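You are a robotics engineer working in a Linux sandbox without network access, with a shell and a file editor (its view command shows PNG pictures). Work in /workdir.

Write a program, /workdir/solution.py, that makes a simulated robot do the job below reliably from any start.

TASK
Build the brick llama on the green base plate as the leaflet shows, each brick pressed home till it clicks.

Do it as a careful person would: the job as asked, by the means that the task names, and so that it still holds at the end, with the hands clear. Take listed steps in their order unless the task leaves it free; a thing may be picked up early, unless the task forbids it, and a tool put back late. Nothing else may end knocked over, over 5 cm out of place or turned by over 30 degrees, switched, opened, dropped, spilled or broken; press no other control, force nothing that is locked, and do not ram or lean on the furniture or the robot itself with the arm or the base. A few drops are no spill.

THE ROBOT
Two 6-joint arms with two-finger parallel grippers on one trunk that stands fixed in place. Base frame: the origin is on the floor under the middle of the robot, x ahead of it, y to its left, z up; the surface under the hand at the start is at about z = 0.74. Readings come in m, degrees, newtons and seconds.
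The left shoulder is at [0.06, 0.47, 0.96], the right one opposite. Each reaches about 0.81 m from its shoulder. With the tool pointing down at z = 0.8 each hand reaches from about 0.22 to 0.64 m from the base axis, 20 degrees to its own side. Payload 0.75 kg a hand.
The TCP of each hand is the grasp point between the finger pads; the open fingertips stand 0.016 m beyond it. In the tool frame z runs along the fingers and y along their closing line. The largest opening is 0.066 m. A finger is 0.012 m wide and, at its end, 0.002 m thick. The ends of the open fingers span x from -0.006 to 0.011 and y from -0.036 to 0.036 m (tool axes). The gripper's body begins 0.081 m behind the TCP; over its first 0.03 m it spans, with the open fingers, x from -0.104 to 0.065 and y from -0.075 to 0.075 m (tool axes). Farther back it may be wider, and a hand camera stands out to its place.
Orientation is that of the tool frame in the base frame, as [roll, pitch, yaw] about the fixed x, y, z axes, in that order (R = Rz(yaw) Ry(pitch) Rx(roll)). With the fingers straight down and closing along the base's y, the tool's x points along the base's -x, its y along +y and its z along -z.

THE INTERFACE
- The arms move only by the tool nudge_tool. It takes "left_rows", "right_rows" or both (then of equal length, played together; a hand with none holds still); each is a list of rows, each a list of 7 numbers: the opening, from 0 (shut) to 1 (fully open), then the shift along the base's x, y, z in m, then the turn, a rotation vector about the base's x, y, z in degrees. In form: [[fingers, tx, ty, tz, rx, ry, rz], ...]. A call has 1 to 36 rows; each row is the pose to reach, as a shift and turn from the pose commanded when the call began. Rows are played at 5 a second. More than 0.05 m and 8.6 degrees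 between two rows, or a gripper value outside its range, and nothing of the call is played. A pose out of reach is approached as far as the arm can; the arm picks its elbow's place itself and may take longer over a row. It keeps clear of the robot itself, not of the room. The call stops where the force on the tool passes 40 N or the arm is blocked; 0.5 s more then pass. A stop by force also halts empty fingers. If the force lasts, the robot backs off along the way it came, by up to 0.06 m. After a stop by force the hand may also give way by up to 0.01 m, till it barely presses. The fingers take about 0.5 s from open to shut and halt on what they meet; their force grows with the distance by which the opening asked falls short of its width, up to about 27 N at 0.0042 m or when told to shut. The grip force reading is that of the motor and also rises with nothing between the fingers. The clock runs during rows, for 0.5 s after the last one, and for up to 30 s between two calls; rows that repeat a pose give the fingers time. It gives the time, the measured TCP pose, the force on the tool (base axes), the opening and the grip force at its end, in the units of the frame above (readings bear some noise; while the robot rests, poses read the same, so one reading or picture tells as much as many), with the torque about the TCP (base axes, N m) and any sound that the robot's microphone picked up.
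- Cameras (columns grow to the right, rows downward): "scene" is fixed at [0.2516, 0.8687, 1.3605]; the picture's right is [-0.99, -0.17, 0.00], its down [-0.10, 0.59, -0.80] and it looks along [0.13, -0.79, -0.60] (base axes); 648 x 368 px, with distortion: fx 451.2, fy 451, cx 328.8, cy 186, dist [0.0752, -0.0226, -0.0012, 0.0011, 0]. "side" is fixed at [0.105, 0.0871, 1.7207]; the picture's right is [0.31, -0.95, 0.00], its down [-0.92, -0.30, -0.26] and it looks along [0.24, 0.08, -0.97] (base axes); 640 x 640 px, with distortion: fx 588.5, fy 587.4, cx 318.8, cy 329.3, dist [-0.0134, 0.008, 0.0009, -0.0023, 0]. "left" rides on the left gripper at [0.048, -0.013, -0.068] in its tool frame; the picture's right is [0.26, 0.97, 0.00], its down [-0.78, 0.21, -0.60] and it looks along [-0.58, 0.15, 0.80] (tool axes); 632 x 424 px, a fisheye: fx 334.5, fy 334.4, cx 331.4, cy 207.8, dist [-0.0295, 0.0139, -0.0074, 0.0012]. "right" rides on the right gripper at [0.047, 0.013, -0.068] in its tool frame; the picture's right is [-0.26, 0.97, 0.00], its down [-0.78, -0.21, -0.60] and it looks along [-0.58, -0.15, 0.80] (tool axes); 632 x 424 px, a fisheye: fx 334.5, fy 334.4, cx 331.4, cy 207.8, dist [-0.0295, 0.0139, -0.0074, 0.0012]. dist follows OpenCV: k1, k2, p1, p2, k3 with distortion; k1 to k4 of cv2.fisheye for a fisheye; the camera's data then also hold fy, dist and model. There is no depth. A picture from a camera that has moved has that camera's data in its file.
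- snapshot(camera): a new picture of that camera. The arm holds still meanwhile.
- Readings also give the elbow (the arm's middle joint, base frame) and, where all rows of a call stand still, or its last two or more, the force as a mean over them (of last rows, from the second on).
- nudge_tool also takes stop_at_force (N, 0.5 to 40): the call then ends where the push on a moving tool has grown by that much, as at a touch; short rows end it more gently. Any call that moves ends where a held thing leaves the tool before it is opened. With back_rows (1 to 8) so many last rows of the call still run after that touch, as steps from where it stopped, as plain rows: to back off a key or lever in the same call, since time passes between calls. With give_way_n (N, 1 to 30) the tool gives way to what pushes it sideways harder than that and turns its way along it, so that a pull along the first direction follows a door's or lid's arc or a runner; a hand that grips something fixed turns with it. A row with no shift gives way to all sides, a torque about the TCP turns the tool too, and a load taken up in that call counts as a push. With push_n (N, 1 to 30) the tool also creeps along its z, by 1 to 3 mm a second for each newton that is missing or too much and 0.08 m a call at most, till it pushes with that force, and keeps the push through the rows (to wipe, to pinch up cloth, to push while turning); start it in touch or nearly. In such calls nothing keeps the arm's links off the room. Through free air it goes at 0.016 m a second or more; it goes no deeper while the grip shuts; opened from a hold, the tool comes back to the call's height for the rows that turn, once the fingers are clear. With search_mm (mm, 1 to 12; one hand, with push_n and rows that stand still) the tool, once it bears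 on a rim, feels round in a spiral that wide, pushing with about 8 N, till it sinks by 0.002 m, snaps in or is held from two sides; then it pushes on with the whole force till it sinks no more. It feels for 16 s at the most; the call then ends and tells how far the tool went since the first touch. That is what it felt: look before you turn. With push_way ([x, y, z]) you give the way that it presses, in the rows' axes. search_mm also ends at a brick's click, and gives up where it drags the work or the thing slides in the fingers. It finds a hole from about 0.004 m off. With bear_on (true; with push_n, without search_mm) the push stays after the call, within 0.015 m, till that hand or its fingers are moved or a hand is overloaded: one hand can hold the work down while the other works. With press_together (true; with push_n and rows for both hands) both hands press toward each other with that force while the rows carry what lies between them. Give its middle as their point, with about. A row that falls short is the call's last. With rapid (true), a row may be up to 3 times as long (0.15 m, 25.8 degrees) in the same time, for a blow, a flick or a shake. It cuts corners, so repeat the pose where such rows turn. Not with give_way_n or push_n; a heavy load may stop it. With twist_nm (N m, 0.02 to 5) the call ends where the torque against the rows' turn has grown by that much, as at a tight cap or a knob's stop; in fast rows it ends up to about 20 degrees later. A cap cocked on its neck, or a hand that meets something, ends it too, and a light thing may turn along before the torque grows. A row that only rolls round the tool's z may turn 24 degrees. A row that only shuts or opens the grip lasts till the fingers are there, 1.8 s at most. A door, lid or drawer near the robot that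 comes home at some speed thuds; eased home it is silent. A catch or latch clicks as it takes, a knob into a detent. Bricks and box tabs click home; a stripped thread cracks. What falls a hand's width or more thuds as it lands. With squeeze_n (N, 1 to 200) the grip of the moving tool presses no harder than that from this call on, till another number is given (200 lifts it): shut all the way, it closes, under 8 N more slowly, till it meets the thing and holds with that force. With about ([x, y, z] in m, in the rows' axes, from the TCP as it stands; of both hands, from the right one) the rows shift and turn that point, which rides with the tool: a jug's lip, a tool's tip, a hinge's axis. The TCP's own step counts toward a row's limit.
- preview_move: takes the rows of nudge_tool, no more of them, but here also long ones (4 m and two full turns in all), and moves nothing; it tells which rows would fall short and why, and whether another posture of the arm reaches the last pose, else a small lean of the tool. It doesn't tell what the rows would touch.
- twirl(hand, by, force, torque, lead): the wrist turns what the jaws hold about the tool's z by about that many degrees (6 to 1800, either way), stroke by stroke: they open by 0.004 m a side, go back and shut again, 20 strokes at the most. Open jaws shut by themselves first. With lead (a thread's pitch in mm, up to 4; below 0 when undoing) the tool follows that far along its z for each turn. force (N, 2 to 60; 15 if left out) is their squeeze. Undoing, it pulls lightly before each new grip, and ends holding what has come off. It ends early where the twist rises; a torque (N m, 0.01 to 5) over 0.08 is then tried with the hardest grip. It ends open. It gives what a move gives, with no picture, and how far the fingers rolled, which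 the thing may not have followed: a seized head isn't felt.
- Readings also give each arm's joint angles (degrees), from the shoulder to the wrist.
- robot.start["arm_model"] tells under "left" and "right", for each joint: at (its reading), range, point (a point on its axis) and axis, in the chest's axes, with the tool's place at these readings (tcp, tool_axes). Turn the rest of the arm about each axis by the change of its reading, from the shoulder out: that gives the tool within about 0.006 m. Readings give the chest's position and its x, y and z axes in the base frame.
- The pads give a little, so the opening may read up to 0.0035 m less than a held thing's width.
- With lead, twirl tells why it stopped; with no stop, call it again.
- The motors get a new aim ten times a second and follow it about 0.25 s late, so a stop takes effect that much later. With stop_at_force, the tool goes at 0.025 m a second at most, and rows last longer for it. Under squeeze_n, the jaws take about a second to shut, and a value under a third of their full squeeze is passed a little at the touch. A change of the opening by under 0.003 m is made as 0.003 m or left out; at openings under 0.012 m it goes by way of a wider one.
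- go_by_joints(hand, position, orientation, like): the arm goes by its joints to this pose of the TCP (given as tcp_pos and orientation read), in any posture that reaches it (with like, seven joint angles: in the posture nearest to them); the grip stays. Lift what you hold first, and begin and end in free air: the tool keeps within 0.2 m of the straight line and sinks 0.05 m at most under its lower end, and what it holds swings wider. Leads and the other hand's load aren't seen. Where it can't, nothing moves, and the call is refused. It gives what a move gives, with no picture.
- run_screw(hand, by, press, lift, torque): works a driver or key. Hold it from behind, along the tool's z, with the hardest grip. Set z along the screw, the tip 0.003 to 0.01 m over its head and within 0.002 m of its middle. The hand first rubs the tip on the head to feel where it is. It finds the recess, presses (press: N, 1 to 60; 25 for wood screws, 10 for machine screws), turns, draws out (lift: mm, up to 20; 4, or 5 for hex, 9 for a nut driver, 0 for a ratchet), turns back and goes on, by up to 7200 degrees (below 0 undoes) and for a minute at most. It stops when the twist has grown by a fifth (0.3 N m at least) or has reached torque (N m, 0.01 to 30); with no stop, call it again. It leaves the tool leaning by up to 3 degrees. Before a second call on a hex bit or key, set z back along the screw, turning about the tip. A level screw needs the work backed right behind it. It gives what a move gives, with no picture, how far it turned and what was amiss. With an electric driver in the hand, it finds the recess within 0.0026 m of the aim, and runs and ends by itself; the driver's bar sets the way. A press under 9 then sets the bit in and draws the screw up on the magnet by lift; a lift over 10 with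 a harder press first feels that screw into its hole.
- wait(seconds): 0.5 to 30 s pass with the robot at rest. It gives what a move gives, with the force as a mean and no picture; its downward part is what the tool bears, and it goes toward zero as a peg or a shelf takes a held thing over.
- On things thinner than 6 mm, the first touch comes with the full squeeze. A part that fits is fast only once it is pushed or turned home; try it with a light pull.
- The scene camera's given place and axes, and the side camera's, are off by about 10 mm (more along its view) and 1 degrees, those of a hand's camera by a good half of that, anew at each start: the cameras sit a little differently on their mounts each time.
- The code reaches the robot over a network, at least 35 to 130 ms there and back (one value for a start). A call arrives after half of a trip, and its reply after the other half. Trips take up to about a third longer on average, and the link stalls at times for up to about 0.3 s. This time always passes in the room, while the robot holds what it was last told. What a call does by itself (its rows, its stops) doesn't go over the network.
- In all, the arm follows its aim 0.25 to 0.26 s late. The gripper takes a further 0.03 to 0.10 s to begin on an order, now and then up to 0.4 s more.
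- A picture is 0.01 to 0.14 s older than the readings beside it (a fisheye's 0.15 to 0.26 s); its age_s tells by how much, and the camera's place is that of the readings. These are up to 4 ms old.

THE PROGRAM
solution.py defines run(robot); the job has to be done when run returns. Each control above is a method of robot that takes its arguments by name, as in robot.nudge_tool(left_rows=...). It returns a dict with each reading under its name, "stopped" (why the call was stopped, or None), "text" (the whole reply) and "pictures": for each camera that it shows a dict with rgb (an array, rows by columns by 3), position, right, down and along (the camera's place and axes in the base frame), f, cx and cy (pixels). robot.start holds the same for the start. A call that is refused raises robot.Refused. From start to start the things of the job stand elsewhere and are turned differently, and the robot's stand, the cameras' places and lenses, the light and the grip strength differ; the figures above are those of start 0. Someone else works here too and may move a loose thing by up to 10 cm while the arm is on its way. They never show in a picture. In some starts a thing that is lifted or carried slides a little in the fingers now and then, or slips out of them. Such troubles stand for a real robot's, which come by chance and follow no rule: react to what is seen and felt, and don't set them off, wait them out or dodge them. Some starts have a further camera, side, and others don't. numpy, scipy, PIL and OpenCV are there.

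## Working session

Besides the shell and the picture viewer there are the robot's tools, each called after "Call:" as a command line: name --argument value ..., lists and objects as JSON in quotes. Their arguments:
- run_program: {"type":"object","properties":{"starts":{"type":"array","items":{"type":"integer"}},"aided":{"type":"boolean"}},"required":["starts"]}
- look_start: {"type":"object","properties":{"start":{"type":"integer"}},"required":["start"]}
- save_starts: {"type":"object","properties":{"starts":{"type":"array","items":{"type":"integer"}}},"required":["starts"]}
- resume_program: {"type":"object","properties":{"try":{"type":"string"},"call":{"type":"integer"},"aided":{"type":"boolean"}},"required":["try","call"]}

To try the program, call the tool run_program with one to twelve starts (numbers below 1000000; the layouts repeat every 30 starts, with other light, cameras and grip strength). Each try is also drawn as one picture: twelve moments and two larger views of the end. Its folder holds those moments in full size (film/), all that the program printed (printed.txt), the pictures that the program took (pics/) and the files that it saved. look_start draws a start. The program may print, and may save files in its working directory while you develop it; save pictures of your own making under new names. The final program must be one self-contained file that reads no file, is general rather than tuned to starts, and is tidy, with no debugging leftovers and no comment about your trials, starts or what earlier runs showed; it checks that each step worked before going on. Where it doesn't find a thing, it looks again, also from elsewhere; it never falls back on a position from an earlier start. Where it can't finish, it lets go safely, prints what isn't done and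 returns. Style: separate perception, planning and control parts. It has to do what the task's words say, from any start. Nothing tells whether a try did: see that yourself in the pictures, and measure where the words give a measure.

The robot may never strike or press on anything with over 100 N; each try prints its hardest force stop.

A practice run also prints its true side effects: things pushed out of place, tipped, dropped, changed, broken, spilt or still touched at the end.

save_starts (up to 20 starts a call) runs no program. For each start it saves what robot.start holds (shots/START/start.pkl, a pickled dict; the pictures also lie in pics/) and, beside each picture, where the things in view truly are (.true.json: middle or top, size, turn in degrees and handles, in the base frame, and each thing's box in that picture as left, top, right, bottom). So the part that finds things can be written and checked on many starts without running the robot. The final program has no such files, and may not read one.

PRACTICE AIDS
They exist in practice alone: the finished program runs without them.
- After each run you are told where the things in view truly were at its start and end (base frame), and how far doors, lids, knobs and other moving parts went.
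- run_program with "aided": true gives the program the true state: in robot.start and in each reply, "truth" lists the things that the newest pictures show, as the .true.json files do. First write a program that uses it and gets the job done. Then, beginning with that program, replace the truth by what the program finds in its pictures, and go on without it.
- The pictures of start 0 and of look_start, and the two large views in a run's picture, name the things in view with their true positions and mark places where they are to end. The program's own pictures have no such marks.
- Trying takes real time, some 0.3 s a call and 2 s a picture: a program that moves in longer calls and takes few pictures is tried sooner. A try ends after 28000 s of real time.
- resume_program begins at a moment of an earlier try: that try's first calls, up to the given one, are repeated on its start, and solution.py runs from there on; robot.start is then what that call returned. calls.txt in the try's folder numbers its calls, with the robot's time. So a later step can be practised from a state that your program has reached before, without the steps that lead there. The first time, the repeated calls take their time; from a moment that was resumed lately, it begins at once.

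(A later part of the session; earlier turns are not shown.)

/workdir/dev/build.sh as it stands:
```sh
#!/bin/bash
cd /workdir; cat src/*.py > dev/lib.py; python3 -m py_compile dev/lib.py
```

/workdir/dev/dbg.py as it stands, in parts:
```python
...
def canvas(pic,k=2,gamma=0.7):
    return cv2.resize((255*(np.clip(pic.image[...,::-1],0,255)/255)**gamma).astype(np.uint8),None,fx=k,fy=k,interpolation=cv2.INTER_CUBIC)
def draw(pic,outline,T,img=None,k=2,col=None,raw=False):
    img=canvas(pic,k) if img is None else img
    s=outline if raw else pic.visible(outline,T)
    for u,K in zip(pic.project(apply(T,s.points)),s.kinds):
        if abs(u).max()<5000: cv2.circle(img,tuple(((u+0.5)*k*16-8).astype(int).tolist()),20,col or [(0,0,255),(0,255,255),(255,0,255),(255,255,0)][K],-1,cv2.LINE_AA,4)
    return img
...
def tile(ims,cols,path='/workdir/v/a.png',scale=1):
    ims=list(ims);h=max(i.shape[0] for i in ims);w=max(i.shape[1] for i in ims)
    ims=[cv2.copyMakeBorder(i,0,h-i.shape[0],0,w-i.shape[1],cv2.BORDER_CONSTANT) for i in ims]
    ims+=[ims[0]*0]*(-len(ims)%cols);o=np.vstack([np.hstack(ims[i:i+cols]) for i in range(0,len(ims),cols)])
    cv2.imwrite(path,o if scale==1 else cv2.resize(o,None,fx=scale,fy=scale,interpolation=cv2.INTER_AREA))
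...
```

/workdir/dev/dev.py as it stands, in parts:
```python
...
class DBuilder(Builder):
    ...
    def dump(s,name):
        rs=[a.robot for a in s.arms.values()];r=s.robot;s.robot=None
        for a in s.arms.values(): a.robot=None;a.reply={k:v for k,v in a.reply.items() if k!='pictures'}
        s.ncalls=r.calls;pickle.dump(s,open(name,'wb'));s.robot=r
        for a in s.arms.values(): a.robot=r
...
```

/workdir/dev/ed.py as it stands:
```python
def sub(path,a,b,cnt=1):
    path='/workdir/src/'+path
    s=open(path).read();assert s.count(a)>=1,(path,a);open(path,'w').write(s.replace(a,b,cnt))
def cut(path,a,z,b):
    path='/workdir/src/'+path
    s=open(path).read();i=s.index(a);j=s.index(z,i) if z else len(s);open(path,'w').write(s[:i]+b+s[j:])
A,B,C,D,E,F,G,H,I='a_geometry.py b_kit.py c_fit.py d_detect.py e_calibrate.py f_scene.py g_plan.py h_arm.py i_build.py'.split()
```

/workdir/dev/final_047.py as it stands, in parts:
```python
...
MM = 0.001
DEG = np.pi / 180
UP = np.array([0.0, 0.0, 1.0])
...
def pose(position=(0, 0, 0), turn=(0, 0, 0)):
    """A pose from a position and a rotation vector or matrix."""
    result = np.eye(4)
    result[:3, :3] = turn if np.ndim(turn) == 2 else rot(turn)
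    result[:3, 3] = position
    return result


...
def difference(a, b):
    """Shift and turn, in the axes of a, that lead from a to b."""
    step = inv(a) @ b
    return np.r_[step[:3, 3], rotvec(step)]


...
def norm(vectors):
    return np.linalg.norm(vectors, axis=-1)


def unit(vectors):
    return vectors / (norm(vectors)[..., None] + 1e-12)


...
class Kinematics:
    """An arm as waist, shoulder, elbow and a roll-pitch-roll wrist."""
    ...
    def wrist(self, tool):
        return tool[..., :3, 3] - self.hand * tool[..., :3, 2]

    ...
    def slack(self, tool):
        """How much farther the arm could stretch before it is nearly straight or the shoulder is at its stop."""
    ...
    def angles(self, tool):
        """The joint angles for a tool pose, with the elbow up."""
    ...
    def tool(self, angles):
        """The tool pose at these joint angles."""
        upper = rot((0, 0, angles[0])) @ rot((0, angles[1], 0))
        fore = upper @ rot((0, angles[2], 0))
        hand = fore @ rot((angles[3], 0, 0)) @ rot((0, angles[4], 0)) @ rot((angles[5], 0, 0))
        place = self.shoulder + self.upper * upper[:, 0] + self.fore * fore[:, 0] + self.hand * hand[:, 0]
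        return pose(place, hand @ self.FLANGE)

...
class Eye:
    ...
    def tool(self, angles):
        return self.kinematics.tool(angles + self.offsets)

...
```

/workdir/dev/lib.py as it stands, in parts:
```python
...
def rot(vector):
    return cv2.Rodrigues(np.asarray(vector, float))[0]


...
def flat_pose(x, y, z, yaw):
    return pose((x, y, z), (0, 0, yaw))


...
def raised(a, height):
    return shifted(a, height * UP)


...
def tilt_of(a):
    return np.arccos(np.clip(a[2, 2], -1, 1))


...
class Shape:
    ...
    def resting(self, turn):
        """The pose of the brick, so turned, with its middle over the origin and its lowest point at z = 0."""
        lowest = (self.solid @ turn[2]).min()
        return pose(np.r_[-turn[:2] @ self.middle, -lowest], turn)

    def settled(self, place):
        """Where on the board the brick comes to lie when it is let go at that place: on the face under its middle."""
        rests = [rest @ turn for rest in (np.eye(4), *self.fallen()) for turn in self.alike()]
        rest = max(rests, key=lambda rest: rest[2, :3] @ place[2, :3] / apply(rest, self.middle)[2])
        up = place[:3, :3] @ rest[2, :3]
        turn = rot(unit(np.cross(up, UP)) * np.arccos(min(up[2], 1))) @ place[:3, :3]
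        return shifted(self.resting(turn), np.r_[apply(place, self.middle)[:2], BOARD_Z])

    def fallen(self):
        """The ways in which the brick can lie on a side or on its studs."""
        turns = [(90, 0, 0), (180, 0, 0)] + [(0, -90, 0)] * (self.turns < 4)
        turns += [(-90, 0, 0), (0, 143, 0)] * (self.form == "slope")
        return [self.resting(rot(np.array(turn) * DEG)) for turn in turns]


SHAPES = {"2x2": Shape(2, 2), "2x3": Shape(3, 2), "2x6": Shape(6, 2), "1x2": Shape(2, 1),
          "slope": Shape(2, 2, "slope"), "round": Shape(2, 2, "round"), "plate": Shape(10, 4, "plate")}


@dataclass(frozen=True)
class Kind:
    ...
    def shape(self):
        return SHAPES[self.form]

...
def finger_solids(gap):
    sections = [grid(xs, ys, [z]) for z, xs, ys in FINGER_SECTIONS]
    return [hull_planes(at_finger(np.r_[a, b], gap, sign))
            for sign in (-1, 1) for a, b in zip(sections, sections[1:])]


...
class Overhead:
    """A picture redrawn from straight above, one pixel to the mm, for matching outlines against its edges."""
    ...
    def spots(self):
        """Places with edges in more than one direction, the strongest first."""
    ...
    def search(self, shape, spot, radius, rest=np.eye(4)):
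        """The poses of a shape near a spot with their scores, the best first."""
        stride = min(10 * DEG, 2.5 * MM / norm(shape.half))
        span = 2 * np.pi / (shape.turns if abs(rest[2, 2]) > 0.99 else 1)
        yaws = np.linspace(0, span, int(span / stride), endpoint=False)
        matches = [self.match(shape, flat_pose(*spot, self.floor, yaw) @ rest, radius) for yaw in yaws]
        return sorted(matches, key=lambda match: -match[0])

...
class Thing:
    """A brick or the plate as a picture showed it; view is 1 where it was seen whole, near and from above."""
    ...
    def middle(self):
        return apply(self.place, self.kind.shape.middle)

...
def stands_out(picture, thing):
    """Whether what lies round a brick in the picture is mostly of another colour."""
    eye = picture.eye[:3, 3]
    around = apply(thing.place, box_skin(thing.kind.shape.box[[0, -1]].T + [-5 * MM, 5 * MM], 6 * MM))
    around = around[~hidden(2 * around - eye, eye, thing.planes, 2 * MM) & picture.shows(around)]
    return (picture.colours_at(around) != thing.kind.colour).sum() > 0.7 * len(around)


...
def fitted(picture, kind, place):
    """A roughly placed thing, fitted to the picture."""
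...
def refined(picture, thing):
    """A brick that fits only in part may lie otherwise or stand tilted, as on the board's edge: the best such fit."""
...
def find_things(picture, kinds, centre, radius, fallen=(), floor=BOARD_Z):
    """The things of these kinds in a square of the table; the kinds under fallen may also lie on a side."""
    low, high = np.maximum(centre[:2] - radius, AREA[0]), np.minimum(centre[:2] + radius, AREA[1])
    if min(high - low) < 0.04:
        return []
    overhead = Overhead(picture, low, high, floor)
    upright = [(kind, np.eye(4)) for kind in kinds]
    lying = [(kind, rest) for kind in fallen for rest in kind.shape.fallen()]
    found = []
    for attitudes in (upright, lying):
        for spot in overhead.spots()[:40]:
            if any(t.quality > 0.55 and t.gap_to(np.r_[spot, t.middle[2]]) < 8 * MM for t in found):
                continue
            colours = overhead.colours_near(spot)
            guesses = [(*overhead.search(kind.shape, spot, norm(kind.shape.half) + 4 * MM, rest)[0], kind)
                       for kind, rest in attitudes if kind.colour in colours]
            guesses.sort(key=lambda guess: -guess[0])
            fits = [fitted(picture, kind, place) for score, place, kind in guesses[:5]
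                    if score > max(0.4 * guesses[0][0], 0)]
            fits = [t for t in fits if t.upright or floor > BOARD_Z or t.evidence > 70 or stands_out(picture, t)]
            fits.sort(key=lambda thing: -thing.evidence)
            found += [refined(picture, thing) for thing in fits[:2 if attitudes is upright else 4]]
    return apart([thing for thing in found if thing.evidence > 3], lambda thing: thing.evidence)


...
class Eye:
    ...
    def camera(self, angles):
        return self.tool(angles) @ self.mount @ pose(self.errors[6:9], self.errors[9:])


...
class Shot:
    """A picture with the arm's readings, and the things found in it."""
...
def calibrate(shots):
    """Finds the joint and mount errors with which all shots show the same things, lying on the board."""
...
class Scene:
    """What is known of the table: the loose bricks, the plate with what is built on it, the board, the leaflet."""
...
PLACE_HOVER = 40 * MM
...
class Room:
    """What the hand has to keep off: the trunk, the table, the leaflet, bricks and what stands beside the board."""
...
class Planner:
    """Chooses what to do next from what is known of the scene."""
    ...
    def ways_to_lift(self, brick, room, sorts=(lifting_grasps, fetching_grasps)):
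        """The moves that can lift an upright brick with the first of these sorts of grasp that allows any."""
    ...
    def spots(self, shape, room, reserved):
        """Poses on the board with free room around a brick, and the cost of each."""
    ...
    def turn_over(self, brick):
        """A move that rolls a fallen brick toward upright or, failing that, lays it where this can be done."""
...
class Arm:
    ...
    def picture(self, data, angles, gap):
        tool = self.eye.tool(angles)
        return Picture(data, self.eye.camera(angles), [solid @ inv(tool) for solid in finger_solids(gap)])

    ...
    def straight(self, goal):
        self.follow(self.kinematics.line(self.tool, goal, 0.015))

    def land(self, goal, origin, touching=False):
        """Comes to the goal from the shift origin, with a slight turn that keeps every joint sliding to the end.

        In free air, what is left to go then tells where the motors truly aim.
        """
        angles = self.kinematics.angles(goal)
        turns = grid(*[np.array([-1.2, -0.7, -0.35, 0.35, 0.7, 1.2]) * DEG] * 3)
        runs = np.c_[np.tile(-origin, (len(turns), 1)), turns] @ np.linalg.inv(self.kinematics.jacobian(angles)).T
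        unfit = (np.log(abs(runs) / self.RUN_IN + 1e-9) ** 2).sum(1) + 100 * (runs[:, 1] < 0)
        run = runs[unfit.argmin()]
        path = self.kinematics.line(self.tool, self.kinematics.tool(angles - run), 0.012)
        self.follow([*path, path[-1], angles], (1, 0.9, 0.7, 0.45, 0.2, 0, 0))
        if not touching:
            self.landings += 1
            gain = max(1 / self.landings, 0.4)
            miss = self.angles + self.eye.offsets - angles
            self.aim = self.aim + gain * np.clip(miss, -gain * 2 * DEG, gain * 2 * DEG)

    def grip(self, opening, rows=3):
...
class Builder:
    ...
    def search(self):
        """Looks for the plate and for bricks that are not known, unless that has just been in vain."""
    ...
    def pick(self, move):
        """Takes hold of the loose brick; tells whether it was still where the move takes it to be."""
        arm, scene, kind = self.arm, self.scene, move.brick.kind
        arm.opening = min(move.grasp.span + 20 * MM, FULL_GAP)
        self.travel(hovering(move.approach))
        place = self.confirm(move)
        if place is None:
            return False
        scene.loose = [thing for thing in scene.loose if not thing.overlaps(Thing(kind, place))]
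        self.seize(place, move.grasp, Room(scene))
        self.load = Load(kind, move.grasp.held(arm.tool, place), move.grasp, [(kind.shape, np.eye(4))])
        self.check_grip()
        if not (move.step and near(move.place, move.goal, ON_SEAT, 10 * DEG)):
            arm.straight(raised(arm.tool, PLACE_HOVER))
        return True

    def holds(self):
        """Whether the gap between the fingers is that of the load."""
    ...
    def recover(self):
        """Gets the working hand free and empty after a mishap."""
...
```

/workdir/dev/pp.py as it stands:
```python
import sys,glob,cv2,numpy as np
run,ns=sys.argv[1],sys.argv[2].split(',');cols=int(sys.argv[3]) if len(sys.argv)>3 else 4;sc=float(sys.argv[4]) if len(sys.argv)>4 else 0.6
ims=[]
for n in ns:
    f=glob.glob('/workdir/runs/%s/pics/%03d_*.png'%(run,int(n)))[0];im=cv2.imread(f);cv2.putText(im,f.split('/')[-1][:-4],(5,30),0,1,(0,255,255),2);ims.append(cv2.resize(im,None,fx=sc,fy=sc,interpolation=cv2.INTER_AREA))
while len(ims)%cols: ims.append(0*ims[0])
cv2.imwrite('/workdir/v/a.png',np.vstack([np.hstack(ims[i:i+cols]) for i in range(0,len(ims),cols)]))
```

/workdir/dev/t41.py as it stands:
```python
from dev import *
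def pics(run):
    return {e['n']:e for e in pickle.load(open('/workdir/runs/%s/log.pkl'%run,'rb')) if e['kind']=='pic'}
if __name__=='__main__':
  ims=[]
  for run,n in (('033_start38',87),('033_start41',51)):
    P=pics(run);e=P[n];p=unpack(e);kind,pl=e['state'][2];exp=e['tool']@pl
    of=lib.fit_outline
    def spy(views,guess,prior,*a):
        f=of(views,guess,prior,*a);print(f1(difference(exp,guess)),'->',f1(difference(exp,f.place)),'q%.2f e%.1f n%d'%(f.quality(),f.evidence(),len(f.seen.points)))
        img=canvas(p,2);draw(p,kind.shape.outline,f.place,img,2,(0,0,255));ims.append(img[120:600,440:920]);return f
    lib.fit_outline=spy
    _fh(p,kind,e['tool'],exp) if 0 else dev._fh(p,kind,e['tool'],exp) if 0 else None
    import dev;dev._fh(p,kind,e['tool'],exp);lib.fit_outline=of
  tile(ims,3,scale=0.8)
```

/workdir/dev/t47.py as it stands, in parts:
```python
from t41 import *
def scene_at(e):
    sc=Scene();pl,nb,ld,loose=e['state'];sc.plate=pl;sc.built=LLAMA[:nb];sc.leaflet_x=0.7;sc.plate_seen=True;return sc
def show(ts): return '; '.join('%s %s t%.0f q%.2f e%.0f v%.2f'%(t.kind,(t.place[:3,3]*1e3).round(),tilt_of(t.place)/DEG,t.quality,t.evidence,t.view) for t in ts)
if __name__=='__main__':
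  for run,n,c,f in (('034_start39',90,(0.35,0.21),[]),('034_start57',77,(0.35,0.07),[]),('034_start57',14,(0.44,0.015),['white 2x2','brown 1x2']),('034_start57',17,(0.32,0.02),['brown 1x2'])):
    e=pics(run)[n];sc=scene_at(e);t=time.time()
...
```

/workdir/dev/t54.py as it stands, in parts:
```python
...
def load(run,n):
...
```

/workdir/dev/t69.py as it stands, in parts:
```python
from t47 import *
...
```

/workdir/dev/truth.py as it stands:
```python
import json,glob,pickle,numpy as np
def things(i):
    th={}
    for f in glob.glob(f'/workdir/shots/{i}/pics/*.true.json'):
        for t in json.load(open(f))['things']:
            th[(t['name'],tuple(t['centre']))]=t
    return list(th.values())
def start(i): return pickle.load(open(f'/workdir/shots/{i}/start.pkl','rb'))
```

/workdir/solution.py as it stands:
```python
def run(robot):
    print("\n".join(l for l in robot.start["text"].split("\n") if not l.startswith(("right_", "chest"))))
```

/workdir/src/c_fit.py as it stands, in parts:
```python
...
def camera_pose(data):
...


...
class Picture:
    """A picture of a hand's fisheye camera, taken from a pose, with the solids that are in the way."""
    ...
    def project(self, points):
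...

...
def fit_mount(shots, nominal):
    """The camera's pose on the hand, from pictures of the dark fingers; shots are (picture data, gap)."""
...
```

Call:
resume_program --try "047_start138" --call 218

```text
start 138: the program ran to its end; ended at 801 s after 0 calls; force stops 0; side effects: none; picture: runs/050_start138/film.png
truly, at the start (base frame, m): green base plate middle [0.558, 0.091, 0.751], turned -179.0 degrees; brown two-by-two brick middle [0.316, 0.067, 0.758], turned 73.0 degrees; brown two-by-two brick middle [0.376, -0.189, 0.758], turned -102.0 degrees; white two-by-two brick middle [0.491, -0.193, 0.758], turned 70.0 degrees; white two-by-two brick middle [0.31, -0.052, 0.758], turned 43.0 degrees; white two-by-six brick middle [0.582, 0.019, 0.758], turned -6.0 degrees; white two-by-two sloped brick middle [0.327, 0.01, 0.758], turned 48.0 degrees; red two-by-two brick middle [0.483, 0.201, 0.758], turned 34.0 degrees; white two-by-three brick middle [0.576, -0.106, 0.758], turned -137.0 degrees; yellow round brick middle [0.385, 0.106, 0.758], turned 107.0 degrees; pink two-by-two brick middle [0.581, 0.238, 0.758], turned -69.0 degrees; white two-by-two brick middle [0.329, 0.14, 0.758], turned 54.0 degrees; beige two-by-three brick middle [0.501, -0.003, 0.758], turned -97.0 degrees; white two-by-two sloped brick middle [0.421, 0.189, 0.758], turned 61.0 degrees; brown one-by-two brick middle [0.577, 0.181, 0.758], turned 100.0 degrees; folded teal t-shirt middle [0.455, -0.39, 0.771], turned -89.0 degrees
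truly, at the end (base frame, m): green base plate middle [0.427, -0.08, 0.751], turned 150.0 degrees; brown two-by-two brick middle [0.413, -0.072, 0.764], turned -120.0 degrees; brown two-by-two brick middle [0.468, -0.103, 0.764], turned -120.0 degrees; white two-by-two brick middle [0.413, -0.072, 0.783], turned 60.0 degrees; white two-by-two brick middle [0.468, -0.103, 0.783], turned -120.0 degrees; white two-by-six brick middle [0.582, 0.019, 0.758], turned -6.0 degrees; white two-by-two sloped brick middle [0.327, 0.01, 0.758], turned 48.0 degrees; red two-by-two brick middle [0.483, 0.201, 0.758], turned 34.0 degrees; white two-by-three brick middle [0.57, -0.213, 0.758], turned -90.0 degrees; yellow round brick middle [0.385, 0.106, 0.758], turned 107.0 degrees; pink two-by-two brick middle [0.581, 0.238, 0.758], turned -69.0 degrees; white two-by-two brick middle [0.329, 0.14, 0.758], turned 54.0 degrees; beige two-by-three brick middle [0.501, -0.003, 0.758], turned -97.0 degrees; white two-by-two sloped brick middle [0.421, 0.189, 0.758], turned 61.0 degrees; brown one-by-two brick middle [0.577, 0.181, 0.758], turned 100.0 degrees; blue play board middle [0.569, 0.001, 0.743], turned -91.0 degrees
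truly, parts that move: linen box right latch turns from 0 (shut) to 120 (open) degrees: 118 at the start, 118 to 118 on the way, 118 at the end
clock: 800.7
left_tcp_pos: [0.5509, 0.0165, 0.7766]
left_orientation: [-176.6, -34.5, -8.7]
left_ft_force: [-6.2, 6.2, 1.7]
left_wrist_torque: [0.13, 0.07, 0.06]
left_finger_gap: 0.051
left_grasp_force: 0.0
left_joint angles: [49.9, 66.2, 0.0, 40.5, -31.7, 52.7, -122.8]
left_elbow: [0.2519, 0.2419, 1.0268]
left joints allow a turn about the tool's z of: [50.0, -290.0]
```

Call:
resume_program --try "047_start138" --call 220

```text
start 138: the program ran to its end; ended at 806 s after 0 calls; force stops 0; side effects: none; picture: runs/051_start138/film.png
truly, at the start (base frame, m): green base plate middle [0.558, 0.091, 0.751], turned -179.0 degrees; brown two-by-two brick middle [0.316, 0.067, 0.758], turned 73.0 degrees; brown two-by-two brick middle [0.376, -0.189, 0.758], turned -102.0 degrees; white two-by-two brick middle [0.491, -0.193, 0.758], turned 70.0 degrees; white two-by-two brick middle [0.31, -0.052, 0.758], turned 43.0 degrees; white two-by-six brick middle [0.582, 0.019, 0.758], turned -6.0 degrees; white two-by-two sloped brick middle [0.327, 0.01, 0.758], turned 48.0 degrees; red two-by-two brick middle [0.483, 0.201, 0.758], turned 34.0 degrees; white two-by-three brick middle [0.576, -0.106, 0.758], turned -137.0 degrees; yellow round brick middle [0.385, 0.106, 0.758], turned 107.0 degrees; pink two-by-two brick middle [0.581, 0.238, 0.758], turned -69.0 degrees; white two-by-two brick middle [0.329, 0.14, 0.758], turned 54.0 degrees; beige two-by-three brick middle [0.501, -0.003, 0.758], turned -97.0 degrees; white two-by-two sloped brick middle [0.421, 0.189, 0.758], turned 61.0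 degrees; brown one-by-two brick middle [0.577, 0.181, 0.758], turned 100.0 degrees; folded teal t-shirt middle [0.455, -0.39, 0.771], turned -89.0 degrees
truly, at the end (base frame, m): green base plate middle [0.427, -0.08, 0.751], turned 150.0 degrees; brown two-by-two brick middle [0.413, -0.072, 0.764], turned -120.0 degrees; brown two-by-two brick middle [0.468, -0.103, 0.764], turned -120.0 degrees; white two-by-two brick middle [0.413, -0.072, 0.783], turned 60.0 degrees; white two-by-two brick middle [0.468, -0.103, 0.783], turned -120.0 degrees; white two-by-six brick middle [0.582, 0.019, 0.758], turned -6.0 degrees; white two-by-two sloped brick middle [0.327, 0.01, 0.758], turned 48.0 degrees; red two-by-two brick middle [0.483, 0.201, 0.758], turned 34.0 degrees; white two-by-three brick middle [0.57, -0.213, 0.758], turned -90.0 degrees; yellow round brick middle [0.385, 0.106, 0.758], turned 107.0 degrees; pink two-by-two brick middle [0.581, 0.238, 0.758], turned -69.0 degrees; white two-by-two brick middle [0.329, 0.14, 0.758], turned 54.0 degrees; beige two-by-three brick middle [0.501, -0.003, 0.758], turned -97.0 degrees; white two-by-two sloped brick middle [0.421, 0.189, 0.758], turned 61.0 degrees; brown one-by-two brick middle [0.577, 0.181, 0.758], turned 100.0 degrees; blue play board middle [0.569, 0.001, 0.743], turned -91.0 degrees
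clock: 806.0
left_tcp_pos: [0.5529, 0.0134, 0.7824]
left_orientation: [-177.4, -35.8, -8.6]
left_ft_force: [0.2, -1.4, 1.1]
left_wrist_torque: [0.1, 0.12, 0.07]
left_finger_gap: 0.051
left_grasp_force: 0.0
left_joint angles: [50.0, 65.5, 0.0, 41.2, -32.5, 51.4, -122.1]
left_elbow: [0.2509, 0.2419, 1.0298]
left joints allow a turn about the tool's z of: [50.0, -290.0]
```

```bash
cd /workdir && cp dev/final_047.py solution.py; cat > dev/t71.py <<'E'
from t47 import *
import truth
k=Kinematics(truth.start(18),'left')
def P(p,o): return pose(p,Rotation.from_euler('xyz',o,degrees=True).as_matrix())
for name,goal in (('1st',P([0.5509,0.0165,0.7766],[-176.6,-34.5,-8.7])),('2nd',P([0.5765,0.0121,0.772],[-177.1,-40.6,-8.2]))):
  g=k.angles(goal);print(name,(g/DEG).round(1),'slack %.1f'%(k.slack(goal)*1e3))
  out=unit((k.wrist(goal)-k.shoulder))
  for d in (4*out,-4*out,-4*UP,4*UP):
    for first in (0,5):
      D=pose(d*MM);o=[];aim=g.copy();true=D@k.tool(aim)   # true command, belief aim
      for n in range(first+1,first+5):
        step=k.tool(g)[:3,3]-k.tool(aim)[:3,3];R=k.tool(g)[:3,:3]@k.tool(aim)[:3,:3].T
        true=pose(true[:3,3]+step,R@true[:3,:3]);aim=g.copy();a=k.angles(true);e=difference(goal,true);o.append('%.1f/%.1f'%(norm(e[:3])*1e3,(true-goal)[2,3]*1e3))
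        gain=max(1/n,.4);aim=aim+gain*np.clip(a-g,-gain*2*DEG,gain*2*DEG)
      print('  ',d.round(),first,o)
E
cd dev; python3 t71.py; grep -c "out of reach" ../runs/04[5-8]*/notes.txt | grep -v ':0'
```

```text
1st [-49.9 -12.7  29.3  31.6  52.7 122.9] slack 7.1
   [ 3. -3. -0.] 0 ['4.0/-0.1', '8.9/7.4', '5.0/4.2', '3.0/2.5']
   [ 3. -3. -0.] 5 ['4.0/-0.1', '5.2/2.2', '7.0/4.3', '8.8/6.4']
   [-3.  3.  0.] 0 ['4.0/0.1', '6.6/-5.4', '3.3/-2.7', '2.0/-1.6']
   [-3.  3.  0.] 5 ['4.0/0.1', '5.2/-2.2', '6.9/-4.3', '8.5/-6.3']
   [-0. -0. -4.] 0 ['4.0/-4.0', '0.0/-0.0', '0.0/-0.0', '0.0/0.0']
   [-0. -0. -4.] 5 ['4.0/-4.0', '2.4/-2.4', '1.4/-1.4', '0.9/-0.9']
   [0. 0. 4.] 0 ['4.0/4.0', '0.0/-0.0', '0.0/-0.0', '0.0/0.0']
   [0. 0. 4.] 5 ['4.0/4.0', '2.4/2.4', '1.4/1.4', '0.9/0.9']
2nd [-49.3  -7.8  22.9  37.2  50.3 119.8] slack -4.1
   [ 3. -3. -0.] 0 ['4.0/-0.2', '16.0/13.6', '13.1/11.3', '10.7/9.3']
   [ 3. -3. -0.] 5 ['4.0/-0.2', '5.4/2.3', '7.5/4.7', '9.6/7.0']
   [-3.  3.  0.] 0 ['4.0/0.2', '12.0/-10.3', '8.0/-6.8', '5.6/-4.8']
   [-3.  3.  0.] 5 ['4.0/0.2', '5.4/-2.3', '7.4/-4.7', '9.5/-6.9']
   [-0. -0. -4.] 0 ['4.0/-4.0', '0.0/-0.0', '0.0/-0.0', '0.0/-0.0']
   [-0. -0. -4.] 5 ['4.0/-4.0', '2.4/-2.4', '1.4/-1.4', '0.9/-0.9']
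   [0. 0. 4.] 0 ['4.0/4.0', '0.0/-0.0', '0.0/-0.0', '0.0/-0.0']
   [0. 0. 4.] 5 ['4.0/4.0', '2.4/2.4', '1.4/1.4', '0.9/0.9']
```

```bash
cd /workdir/dev && python3 - <<'E'
from ed import *
sub(H,'''            miss = self.angles + self.eye.offsets - angles
            self.aim = self.aim + gain * np.clip(miss, -gain * 2 * DEG, gain * 2 * DEG)
''','''            credible = gain * 15 * MM / max(norm((self.tool - goal)[:3, 3]), gain * 15 * MM)
            self.aim = self.aim + gain * credible * (self.angles + self.eye.offsets - angles)

    def find_aim(self):
        """Lands where it stands, in free air, to learn afresh where the motors aim."""
        self.landings = 0
        with suppress(Mishap):
            self.land(self.tool, 8 * MM * UP)
''')
sub(I,'''            arm.straight(raised(arm.tool, PLACE_HOVER))
        if self.load and len(self.load.parts) > 1:
''','''            arm.straight(raised(arm.tool, PLACE_HOVER))
        arm.find_aim()
        if self.load and len(self.load.parts) > 1:
''')
E
sh build.sh
cat > t72.py <<'E'
from t47 import *
import glob,json,truth
def data(f):
    d=json.load(open(f[:-4]+'.json'));d['rgb']=cv2.imread(f)[...,::-1].copy();return d
fs=sorted(glob.glob('/workdir/runs/047_start138/pics/*.png'));print([f.split('/')[-1][:-4] for f in fs]);print(json.load(open(fs[5][:-4]+'.json')))
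E
python3 t72.py
```

```text
['000_left', '000_right', '000_scene', '000_side', '005_right', '009_right', '013_right', '017_right', '023_left', '027_left', '031_left', '035_left', '039_left', '043_left', '047_right', '053_right', '061_left', '068_left', '071_left', '073_left', '076_left', '083_left', '091_left', '097_left', '100_right', '106_right', '109_right', '112_right', '114_right', '116_right', '119_right', '121_right', '128_right', '136_right', '139_right', '142_right', '144_right', '147_right', '150_right', '152_right', '155_right', '157_right', '160_right', '162_right', '165_right', '167_right', '170_right', '172_right', '175_right', '177_right', '185_right', '190_right', '193_right', '199_right', '206_right', '208_right', '213_right', '216_right', '218_right', '220_right', '227_right', '232_right', '235_right', '237_right', '239_right', '247_left', '254_left', '257_left', '264_left', '267_left', '272_left', '275_left', '280_left', '283_left', '288_left', '291_left', '296_left', '298_left']
{'position': [0.4655, -0.0845, 0.95], 'right': [0.7071, 0.7071, -0.0035], 'down': [0.5707, -0.5676, 0.5934], 'along': [0.4177, -0.4216, -0.8048], 'f': 334.5, 'cx': 331.4, 'cy': 207.8, 'fy': 334.4, 'dist': [-0.0295, 0.0139, -0.0074, 0.0012], 'model': 'fisheye', 'age_s': 0.241}
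```

```bash
cd /workdir && python3 dev/pp.py 047_start138 142,144,147,150,152,155,157,160,162,165,167,170,172,175,177,185 4 0.6
```

```text
(no output)
```

View /workdir/v/a.png

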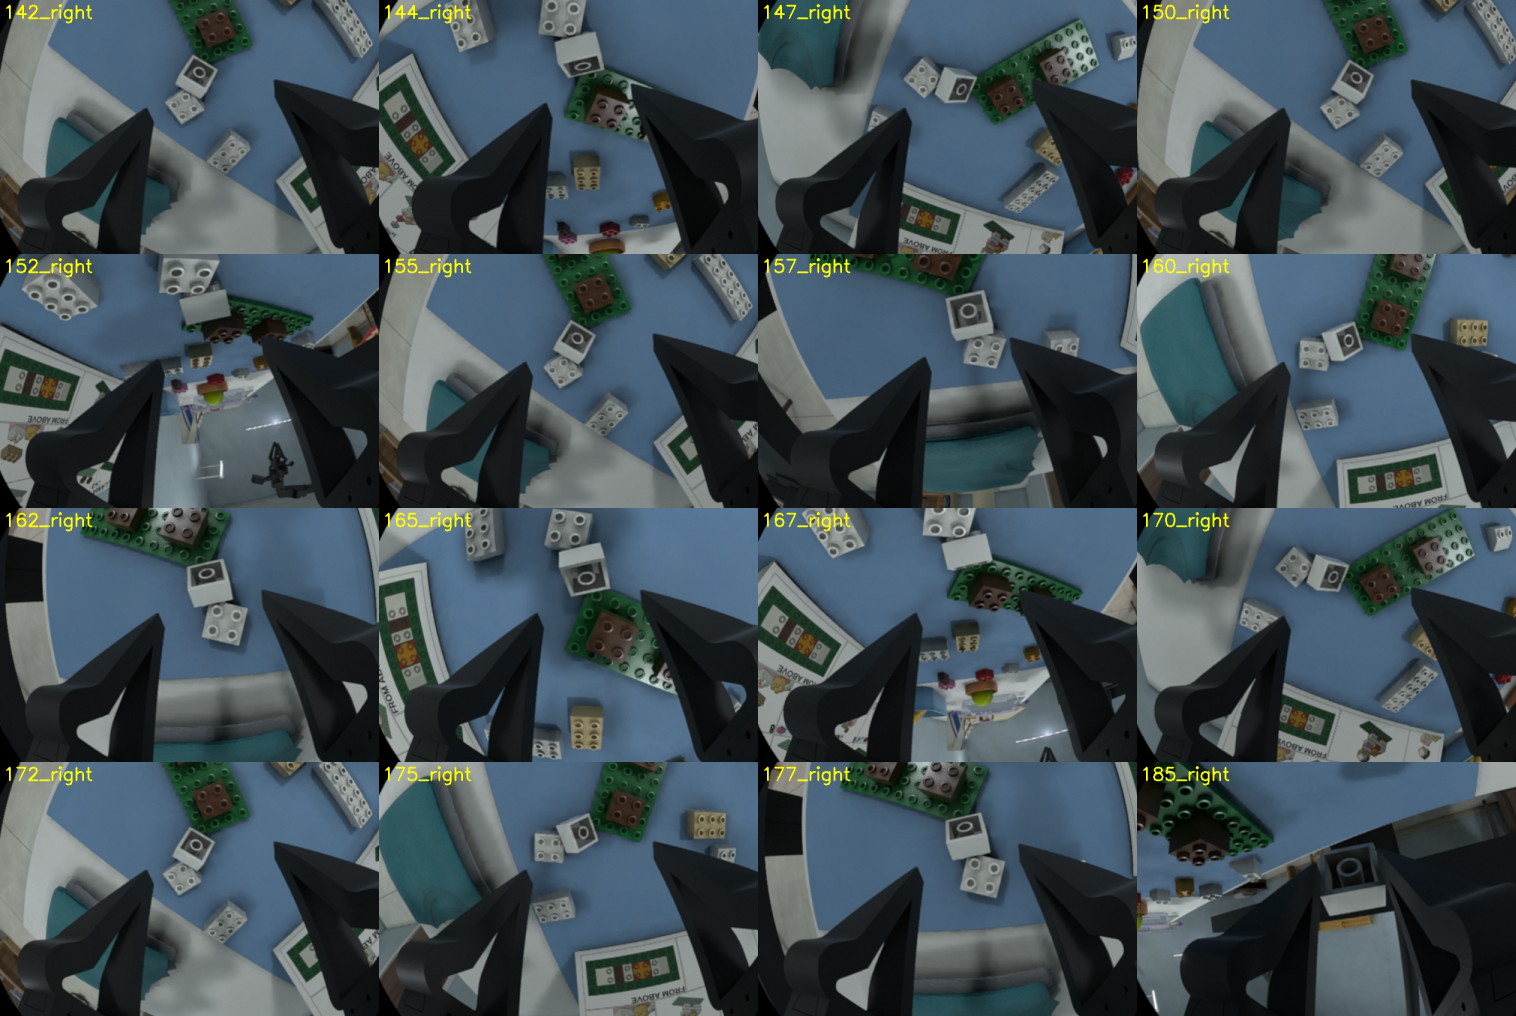

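```bash
cd /workdir/dev && cat > raw.py <<'E'
from t47 import *
import glob,json,truth,os
def data(f):
    d=json.load(open(f[:-4]+'.json'));d['rgb']=cv2.imread(f)[...,::-1].copy();return d
def load(run,layout):
    """calibrated pictures of an unlogged run, by number"""
    fs={int(f.split('/')[-1][:3]):f for f in sorted(glob.glob('/workdir/runs/%s/pics/*.png'%run)) if f.split('/')[-1][:3]!='000'}
    cache='/tmp/raw_%s.pkl'%run;st=truth.start(layout);K={s:Kinematics(st,s) for s in SURVEY};nom={}
    for s in SURVEY:
        T=pose(st[s+'_tcp_pos'],Rotation.from_euler('xyz',st[s+'_orientation'],degrees=True).as_matrix());nom[s]=inv(T)@camera_pose(st['pictures'][s])
    side=lambda n:'left' if 'left' in fs[n].split('/')[-1] else 'right'
    ang=lambda n:K[side(n)].angles(camera_pose(data(fs[n]))@inv(nom[side(n)]))
    def pic(eye,n,gap):
        a=ang(n);return Picture(data(fs[n]),eye.camera(a),[x@inv(eye.tool(a)) for x in finger_solids(gap)])
    if not os.path.exists(cache):
        eyes={};shots=[];first=sorted(fs)[:10]
        for s in SURVEY:
            ns=[n for n in first if side(n)==s];gaps=[FULL_GAP*(0.8 if k%2 else 1) for k in range(len(ns))]
            eyes[s]=Eye(K[s],fit_mount([(data(fs[n]),g) for n,g in zip(ns,gaps)],nom[s]))
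            sh=[Shot(eyes[s],ang(n),pic(eyes[s],n,g)) for n,g in zip(ns,gaps)]
            for x in sh: x.things=find_things(x.picture,KINDS+[PLATE],x.picture.eye[:3,3]+[.07,0,0],.22)
            calibrate(sh);shots+=sh
        calibrate(shots);pickle.dump(eyes,open(cache,'wb'))
    eyes=pickle.load(open(cache,'rb'))
    return lambda n,gap=0.055:pic(eyes[side(n)],n,gap),eyes
E
cat > t73.py <<'E'
from raw import *
pic,eyes=load('047_start138',18);print([(e.errors[:6]/DEG).round(1) for e in eyes.values()])
K=Kind('white','2x2');ims=[];c=np.array([.475,-.16,.746])
for n in (142,144,147,152,157,160,162,165,167,170,175,177):
    p=pic(n);t0=time.time();ts=[t for t in find_things(p,[K],c,0.06,[K]) if t.evidence>10];print(n,'%.0fs'%(time.time()-t0),'; '.join('%s t%.0f q%.2f e%.0f'%((t.middle*1e3).round(),tilt_of(t.place)/DEG,t.quality,t.evidence) for t in ts))
    img=canvas(p,2)
    for t in ts: draw(p,K.shape.outline,t.place,img,2,(0,255,0))
    u=(p.project(c[None]+[0,0,.015])[0]*2).astype(int);ims.append(cv2.getRectSubPix(img,(340,340),tuple(map(float,u))))
tile(ims,4,scale=1)
E
python3 t73.py
```

```text
[array([-0.8, -0. , -0.2,  3.4, -1. , -1.5]), array([ 1.2, -0.1,  0.5, -2.9, -1.4, -0.3])]
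142 1s [ 495. -190.  757.] t1 q0.53 e40; [ 487. -153.  761.] t174 q0.47 e25
144 1s [ 495. -191.  757.] t0 q0.74 e47; [ 486. -154.  755.] t176 q0.41 e18
147 1s [ 495. -191.  758.] t3 q0.66 e62
152 0s [ 494. -189.  757.] t0 q0.74 e62
157 1s [ 496. -190.  757.] t0 q0.61 e53; [ 488. -151.  755.] t174 q0.46 e24
160 1s [ 485. -147.  763.] t89 q0.64 e58; [ 496. -190.  757.] t1 q0.56 e45
162 1s [ 495. -189.  758.] t1 q0.72 e63; [ 487. -157.  763.] t180 q0.47 e25
165 0s [ 488. -147.  761.] t92 q0.74 e66; [ 497. -190.  758.] t0 q0.68 e61
167 0s [ 494. -190.  756.] t0 q0.79 e48
170 1s [ 495. -190.  758.] t0 q0.62 e55
175 1s [ 486. -147.  765.] t88 q0.60 e52; [ 495. -190.  757.] t1 q0.56 e44
177 1s [ 495. -189.  758.] t1 q0.72 e64; [ 487. -157.  762.] t179 q0.47 e24
```

```bash
cd /workdir/dev && cat > t74.py <<'E'
from raw import *
pic,eyes=load('047_start138',18)
K=Kind('white','2x2');ims=[];c=np.array([.475,-.16,.746])
T=[t for t in find_things(pic(165),[K],c,0.06,[K]) if not t.upright][0].place
for n in (142,144,147,152,157,160,162,165,167,170,175,177):
    p=pic(n);t=fitted(p,K,T);ov=Overhead(p,c[:2]-.06,c[:2]+.06,BOARD_Z);sp=ov.spots();k=np.argmin(norm(sp-t.middle[:2]))
    o=''
    for rest in K.shape.fallen():
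        s,pl=ov.search(K.shape,sp[k],norm(K.shape.half)+4*MM,rest)[0];x=fitted(p,K,pl);o+=' | s%.0f %s t%.0f q%.2f e%.0f %s'%(s,(x.middle*1e3).round(),tilt_of(x.place)/DEG,x.quality,x.evidence,stands_out(p,x))
    print(n,'%s t%.0f q%.2f e%.0f'%((t.middle*1e3).round(),tilt_of(t.place)/DEG,t.quality,t.evidence),stands_out(p,t),'spot d%.0f'%(norm(sp[k]-t.middle[:2])*1e3),o)
    img=canvas(p,3);draw(p,K.shape.outline,t.place,img,3,(0,255,0))
    u=(p.project(t.middle[None])[0]*3).astype(int);ims.append(cv2.getRectSubPix(img,(340,340),tuple(map(float,u))))
tile(ims,4,scale=1)
E
python3 t74.py
```

```text
142 [ 487. -147.  758.] t96 q0.28 e-3 True spot d6  | s34 [ 480. -155.  764.] t91 q0.49 e23 False | s21 [ 487. -152.  759.] t179 q0.33 e5 True
144 [ 489. -146.  762.] t93 q0.23 e-8 False spot d7  | s29 [ 495. -118.  762.] t93 q0.12 e-177 True | s19 [ 486. -158.  762.] t177 q0.40 e17 True
147 [ 488. -147.  757.] t94 q0.40 e13 False spot d12  | s21 [ 488. -164.  763.] t91 q0.47 e24 False | s13 [ 488. -158.  762.] t178 q0.28 e-3 False
152 [ 487. -147.  761.] t91 q0.13 e-25 True spot d31  | s14 [501. -92. 762.] t91 q0.17 e-119 True | s5 [ 480. -119.  761.] t179 q0.20 e-24 False
157 [ 487. -146.  759.] t93 q0.28 e-3 True spot d2  | s24 [ 495. -160.  760.] t92 q0.27 e-4 False | s25 [ 487. -149.  759.] t172 q0.46 e22 True
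160 [ 488. -147.  762.] t89 q0.56 e45 False spot d9  | s34 [ 486. -147.  763.] t89 q0.60 e52 True | s20 [ 487. -153.  758.] t178 q0.38 e13 True
162 [ 487. -146.  761.] t92 q0.22 e-8 False spot d8  | s24 [ 492. -117.  761.] t93 q0.09 e-185 True | s16 [ 486. -157.  763.] t179 q0.46 e23 True
165 [ 488. -147.  761.] t92 q0.74 e67 True spot d10  | s15 [ 491. -148.  762.] t89 q0.28 e-1 False | s14 [ 487. -150.  759.] t177 q0.36 e9 True
167 [ 488. -148.  762.] t91 q0.21 e-25 True spot d24  | s15 [ 482. -105.  762.] t89 q0.14 e-157 True | s11 [ 473. -101.  761.] t178 q0.14 e-155 True
170 [ 487. -147.  763.] t94 q0.59 e50 False spot d10  | s29 [ 489. -163.  762.] t91 q0.34 e6 False | s13 [ 489. -157.  761.] t179 q0.26 e-5 True
175 [ 488. -148.  761.] t93 q0.47 e29 True spot d9  | s30 [ 486. -148.  761.] t93 q0.51 e36 True | s24 [ 487. -153.  759.] t179 q0.31 e3 True
177 [ 487. -146.  760.] t92 q0.29 e-0 False spot d8  | s23 [ 494. -118.  763.] t93 q0.08 e-182 True | s17 [ 487. -157.  763.] t179 q0.46 e23 True
```

View /workdir/v/a.png

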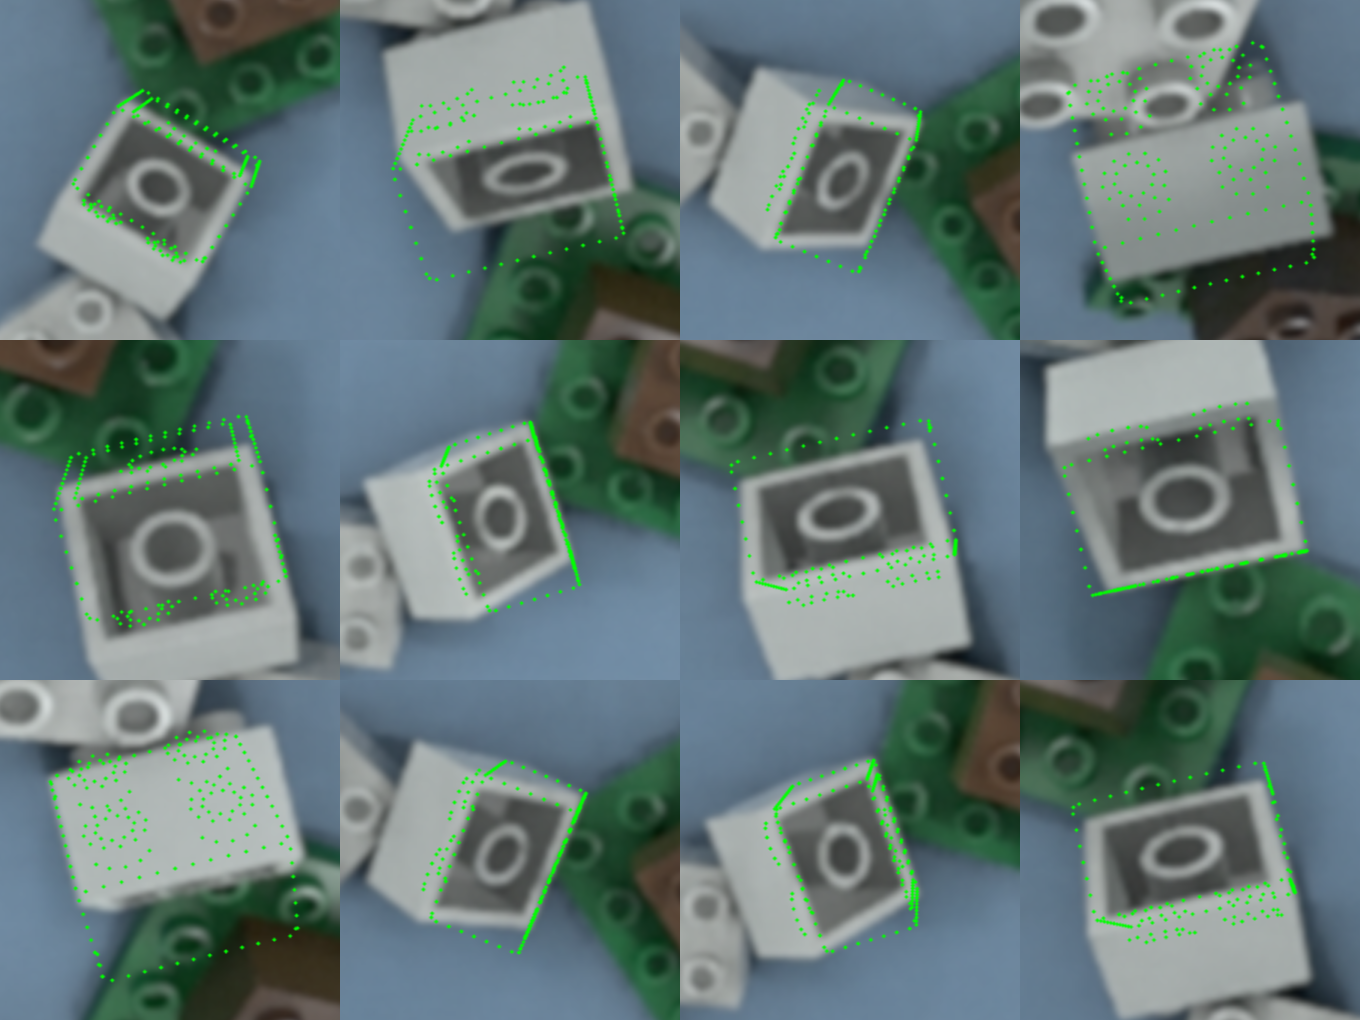

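```bash
cd /workdir/dev && python3 - <<'E'
from ed import *
sub(B,'''        return [self.resting(rot(np.array(turn) * DEG)) for turn in turns]

''','''        return [self.resting(rot(np.array(turn) * DEG)) for turn in turns]

    def leaning(self):
        """Some ways in which the brick can stand on an edge and lean on something."""
        axes = np.eye(3)[:1 + (self.turns < 4)]
        return [self.resting(rot(axis * angle * DEG)) for axis in axes for angle in (25, 45, 65, 115, 135, 155)]

''')
sub(D,"for rest in kind.shape.fallen()]","for rest in kind.shape.fallen() + kind.shape.leaning()]")
E
sh build.sh; python3 t73.py
```

```text
[array([-0.8, -0. , -0.2,  3.4, -1. , -1.5]), array([ 1.2, -0.1,  0.5, -2.9, -1.4, -0.3])]
142 3s [ 487. -155.  766.] t135 q0.79 e72; [ 496. -191.  756.] t3 q0.55 e42
144 2s [ 486. -156.  765.] t135 q0.71 e71; [ 495. -191.  757.] t0 q0.74 e47
147 2s [ 487. -156.  766.] t135 q0.76 e76; [ 495. -191.  758.] t3 q0.66 e62
152 1s [ 494. -189.  757.] t0 q0.74 e62
157 2s [ 487. -155.  765.] t135 q0.82 e75; [ 496. -190.  757.] t0 q0.61 e53
160 1s [ 487. -156.  765.] t135 q0.77 e76; [ 496. -190.  757.] t1 q0.56 e45
162 2s [ 486. -155.  766.] t135 q0.78 e73; [ 495. -189.  758.] t1 q0.72 e63
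165 1s [ 488. -155.  766.] t135 q0.84 e80; [ 497. -190.  758.] t0 q0.68 e61
167 2s [ 494. -190.  756.] t0 q0.79 e48
170 1s [ 487. -156.  766.] t135 q0.76 e76; [ 495. -190.  758.] t0 q0.62 e55
175 1s [ 487. -156.  765.] t135 q0.77 e75; [ 495. -190.  757.] t1 q0.56 e44
177 2s [ 486. -155.  766.] t136 q0.78 e73; [ 495. -189.  758.] t1 q0.72 e64
```

```bash
cd /workdir/dev && cat > t75.py <<'E'
from raw import *
pic,eyes=load('047_start138',18)
K=Kind('white','2x2');c=np.array([.475,-.16,.746])
ts=find_things(pic(165),[K],c,0.06,[K]);T=[t for t in ts if not t.upright][0]
for n in (152,167): print(show([refined(pic(n),fitted(pic(n),K,T.place))]))
sc=Scene();sc.loose=ts;sc.built=LLAMA[:2];sc.plate=flat_pose(.429,-.078,.746,150*DEG);sc.plate_seen=True;sc.leaflet_x=.68;sc.heights[:]=BOARD_Z
pl=Planner(sc,{s:e.kinematics for s,e in eyes.items()})
for tilt in (135,25,45,65,115,155):
  for kind in (K,Kind('white','2x3'),Kind('white','slope'),Kind('brown','1x2'),Kind('white','2x6'),Kind('yellow','round')):
    sh=kind.shape;b=Thing(kind,flat_pose(.40,-.19,.746,0.3)@sh.resting(rot(np.array([tilt*DEG,0,0]))),evidence=50) if (tilt,kind)!=(135,K) else T
    sc.loose=[b]+[t for t in ts if t.upright];t0=time.time()
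    m=pl.turn_over(b) if not b.upright else next(iter(pl.ways_to_lift(b,Room(sc,[b]))),None)
    print(tilt,kind,m and (m.side,round(m.grasp.lean/DEG),m.goal is not None and (round(tilt_of(m.goal)/DEG),round(tilt_of(sh.settled(m.goal))/DEG))),'%.0fs'%(time.time()-t0))
E
python3 t75.py
```

```text
white 2x2 [ 485. -148.  772.] t135 q0.53 e26 v0.63
white 2x2 [ 485. -149.  772.] t136 q0.66 e53 v0.96
135 white 2x2 ('right', -35, (45, 0)) 0s
135 white 2x3 ('right', -35, (45, 0)) 0s
135 white slope ('right', -35, (45, 0)) 0s
135 brown 1x2 ('right', -40, (45, 90)) 0s
135 white 2x6 None 0s
135 yellow round ('right', -35, (45, 0)) 0s
25 white 2x2 ('right', 0, False) 0s
25 white 2x3 ('right', 0, False) 0s
25 white slope ('right', 0, False) 0s
25 brown 1x2 ('right', 0, False) 0s
25 white 2x6 ('right', 0, False) 0s
25 yellow round ('right', 0, False) 0s
45 white 2x2 ('right', 0, (45, 0)) 0s
45 white 2x3 ('right', 0, (45, 0)) 0s
45 white slope ('right', 0, (45, 0)) 0s
45 brown 1x2 ('right', 0, (45, 90)) 0s
45 white 2x6 ('right', 0, (45, 0)) 0s
45 yellow round ('right', 0, (45, 0)) 0s
65 white 2x2 ('right', -24, (1, 0)) 0s
65 white 2x3 ('right', -24, (1, 0)) 0s
65 white slope ('right', -24, (1, 0)) 0s
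65 brown 1x2 ('right', -24, (1, 0)) 0s
65 white 2x6 ('right', 0, (65, 90)) 0s
65 yellow round ('right', -24, (1, 0)) 0s
115 white 2x2 ('right', -40, (25, 0)) 0s
115 white 2x3 ('right', -40, (25, 0)) 0s
115 white slope ('right', -40, (25, 0)) 0s
115 brown 1x2 ('right', -40, (25, 0)) 0s
115 white 2x6 None 0s
115 yellow round ('right', -40, (25, 0)) 0s
155 white 2x2 ('right', -35, (65, 90)) 0s
155 white 2x3 ('right', -35, (65, 90)) 0s
155 white slope ('right', -35, (65, 90)) 0s
155 brown 1x2 ('right', -40, (65, 90)) 0s
155 white 2x6 None 0s
155 yellow round ('right', -35, (65, 90)) 0s
```

```bash
cd /workdir/dev && (OMP_NUM_THREADS=1 timeout 570 python3 t69.py 048_start133:14 036_start33:6 > /tmp/a.txt 2>&1 &) ; OMP_NUM_THREADS=1 timeout 570 python3 t69.py  036_start52:6 046_start125:6 > /tmp/b.txt 2>&1; sleep 5; cat /tmp/a.txt /tmp/b.txt | cut -c1-250
```

```text
133 80 L12 17s white slope [ 651. -125.  757.] t40 q0.59 e33 v0.28 [False]
133 81 L12 10s white slope [628. 293. 760.] t61 q0.72 e48 v0.23 [False]
t52 7 L1 47s brown 2x2 [512.  78. 768.] t179 q0.80 e80 v0.65; white slope [434. 271. 762.] t145 q0.49 e29 v0.43 [False, False]
t52 10 L1 44s brown 2x2 [541.  -0. 760.] t90 q0.59 e55 v0.66 [False]
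t52 11 L1 41s brown 2x2 [541.  -1. 760.] t89 q0.53 e40 v0.68; white slope [647.  -9. 758.] t39 q0.68 e39 v0.41; white slope [647. -62. 758.] t39 q0.62 e31 v0.37 [False, False, False]
t52 12 L1 67s brown 2x2 [540.  -1. 761.] t90 q0.66 e61 v0.60; white slope [657. -26. 770.] t154 q0.65 e39 v0.28 [False, False]
t52 13 L1 69s brown 2x2 [540.  -1. 762.] t89 q0.77 e79 v0.45 [False]
t52 14 L1 39s brown 2x2 [542.   0. 760.] t90 q0.84 e92 v0.42 [False]
036_start52 done 39s
125 88 L14 67s white 2x2 [343. 125. 895.] t119 q0.61 e47 v0.80 [True]
046_start125 done 67s
```

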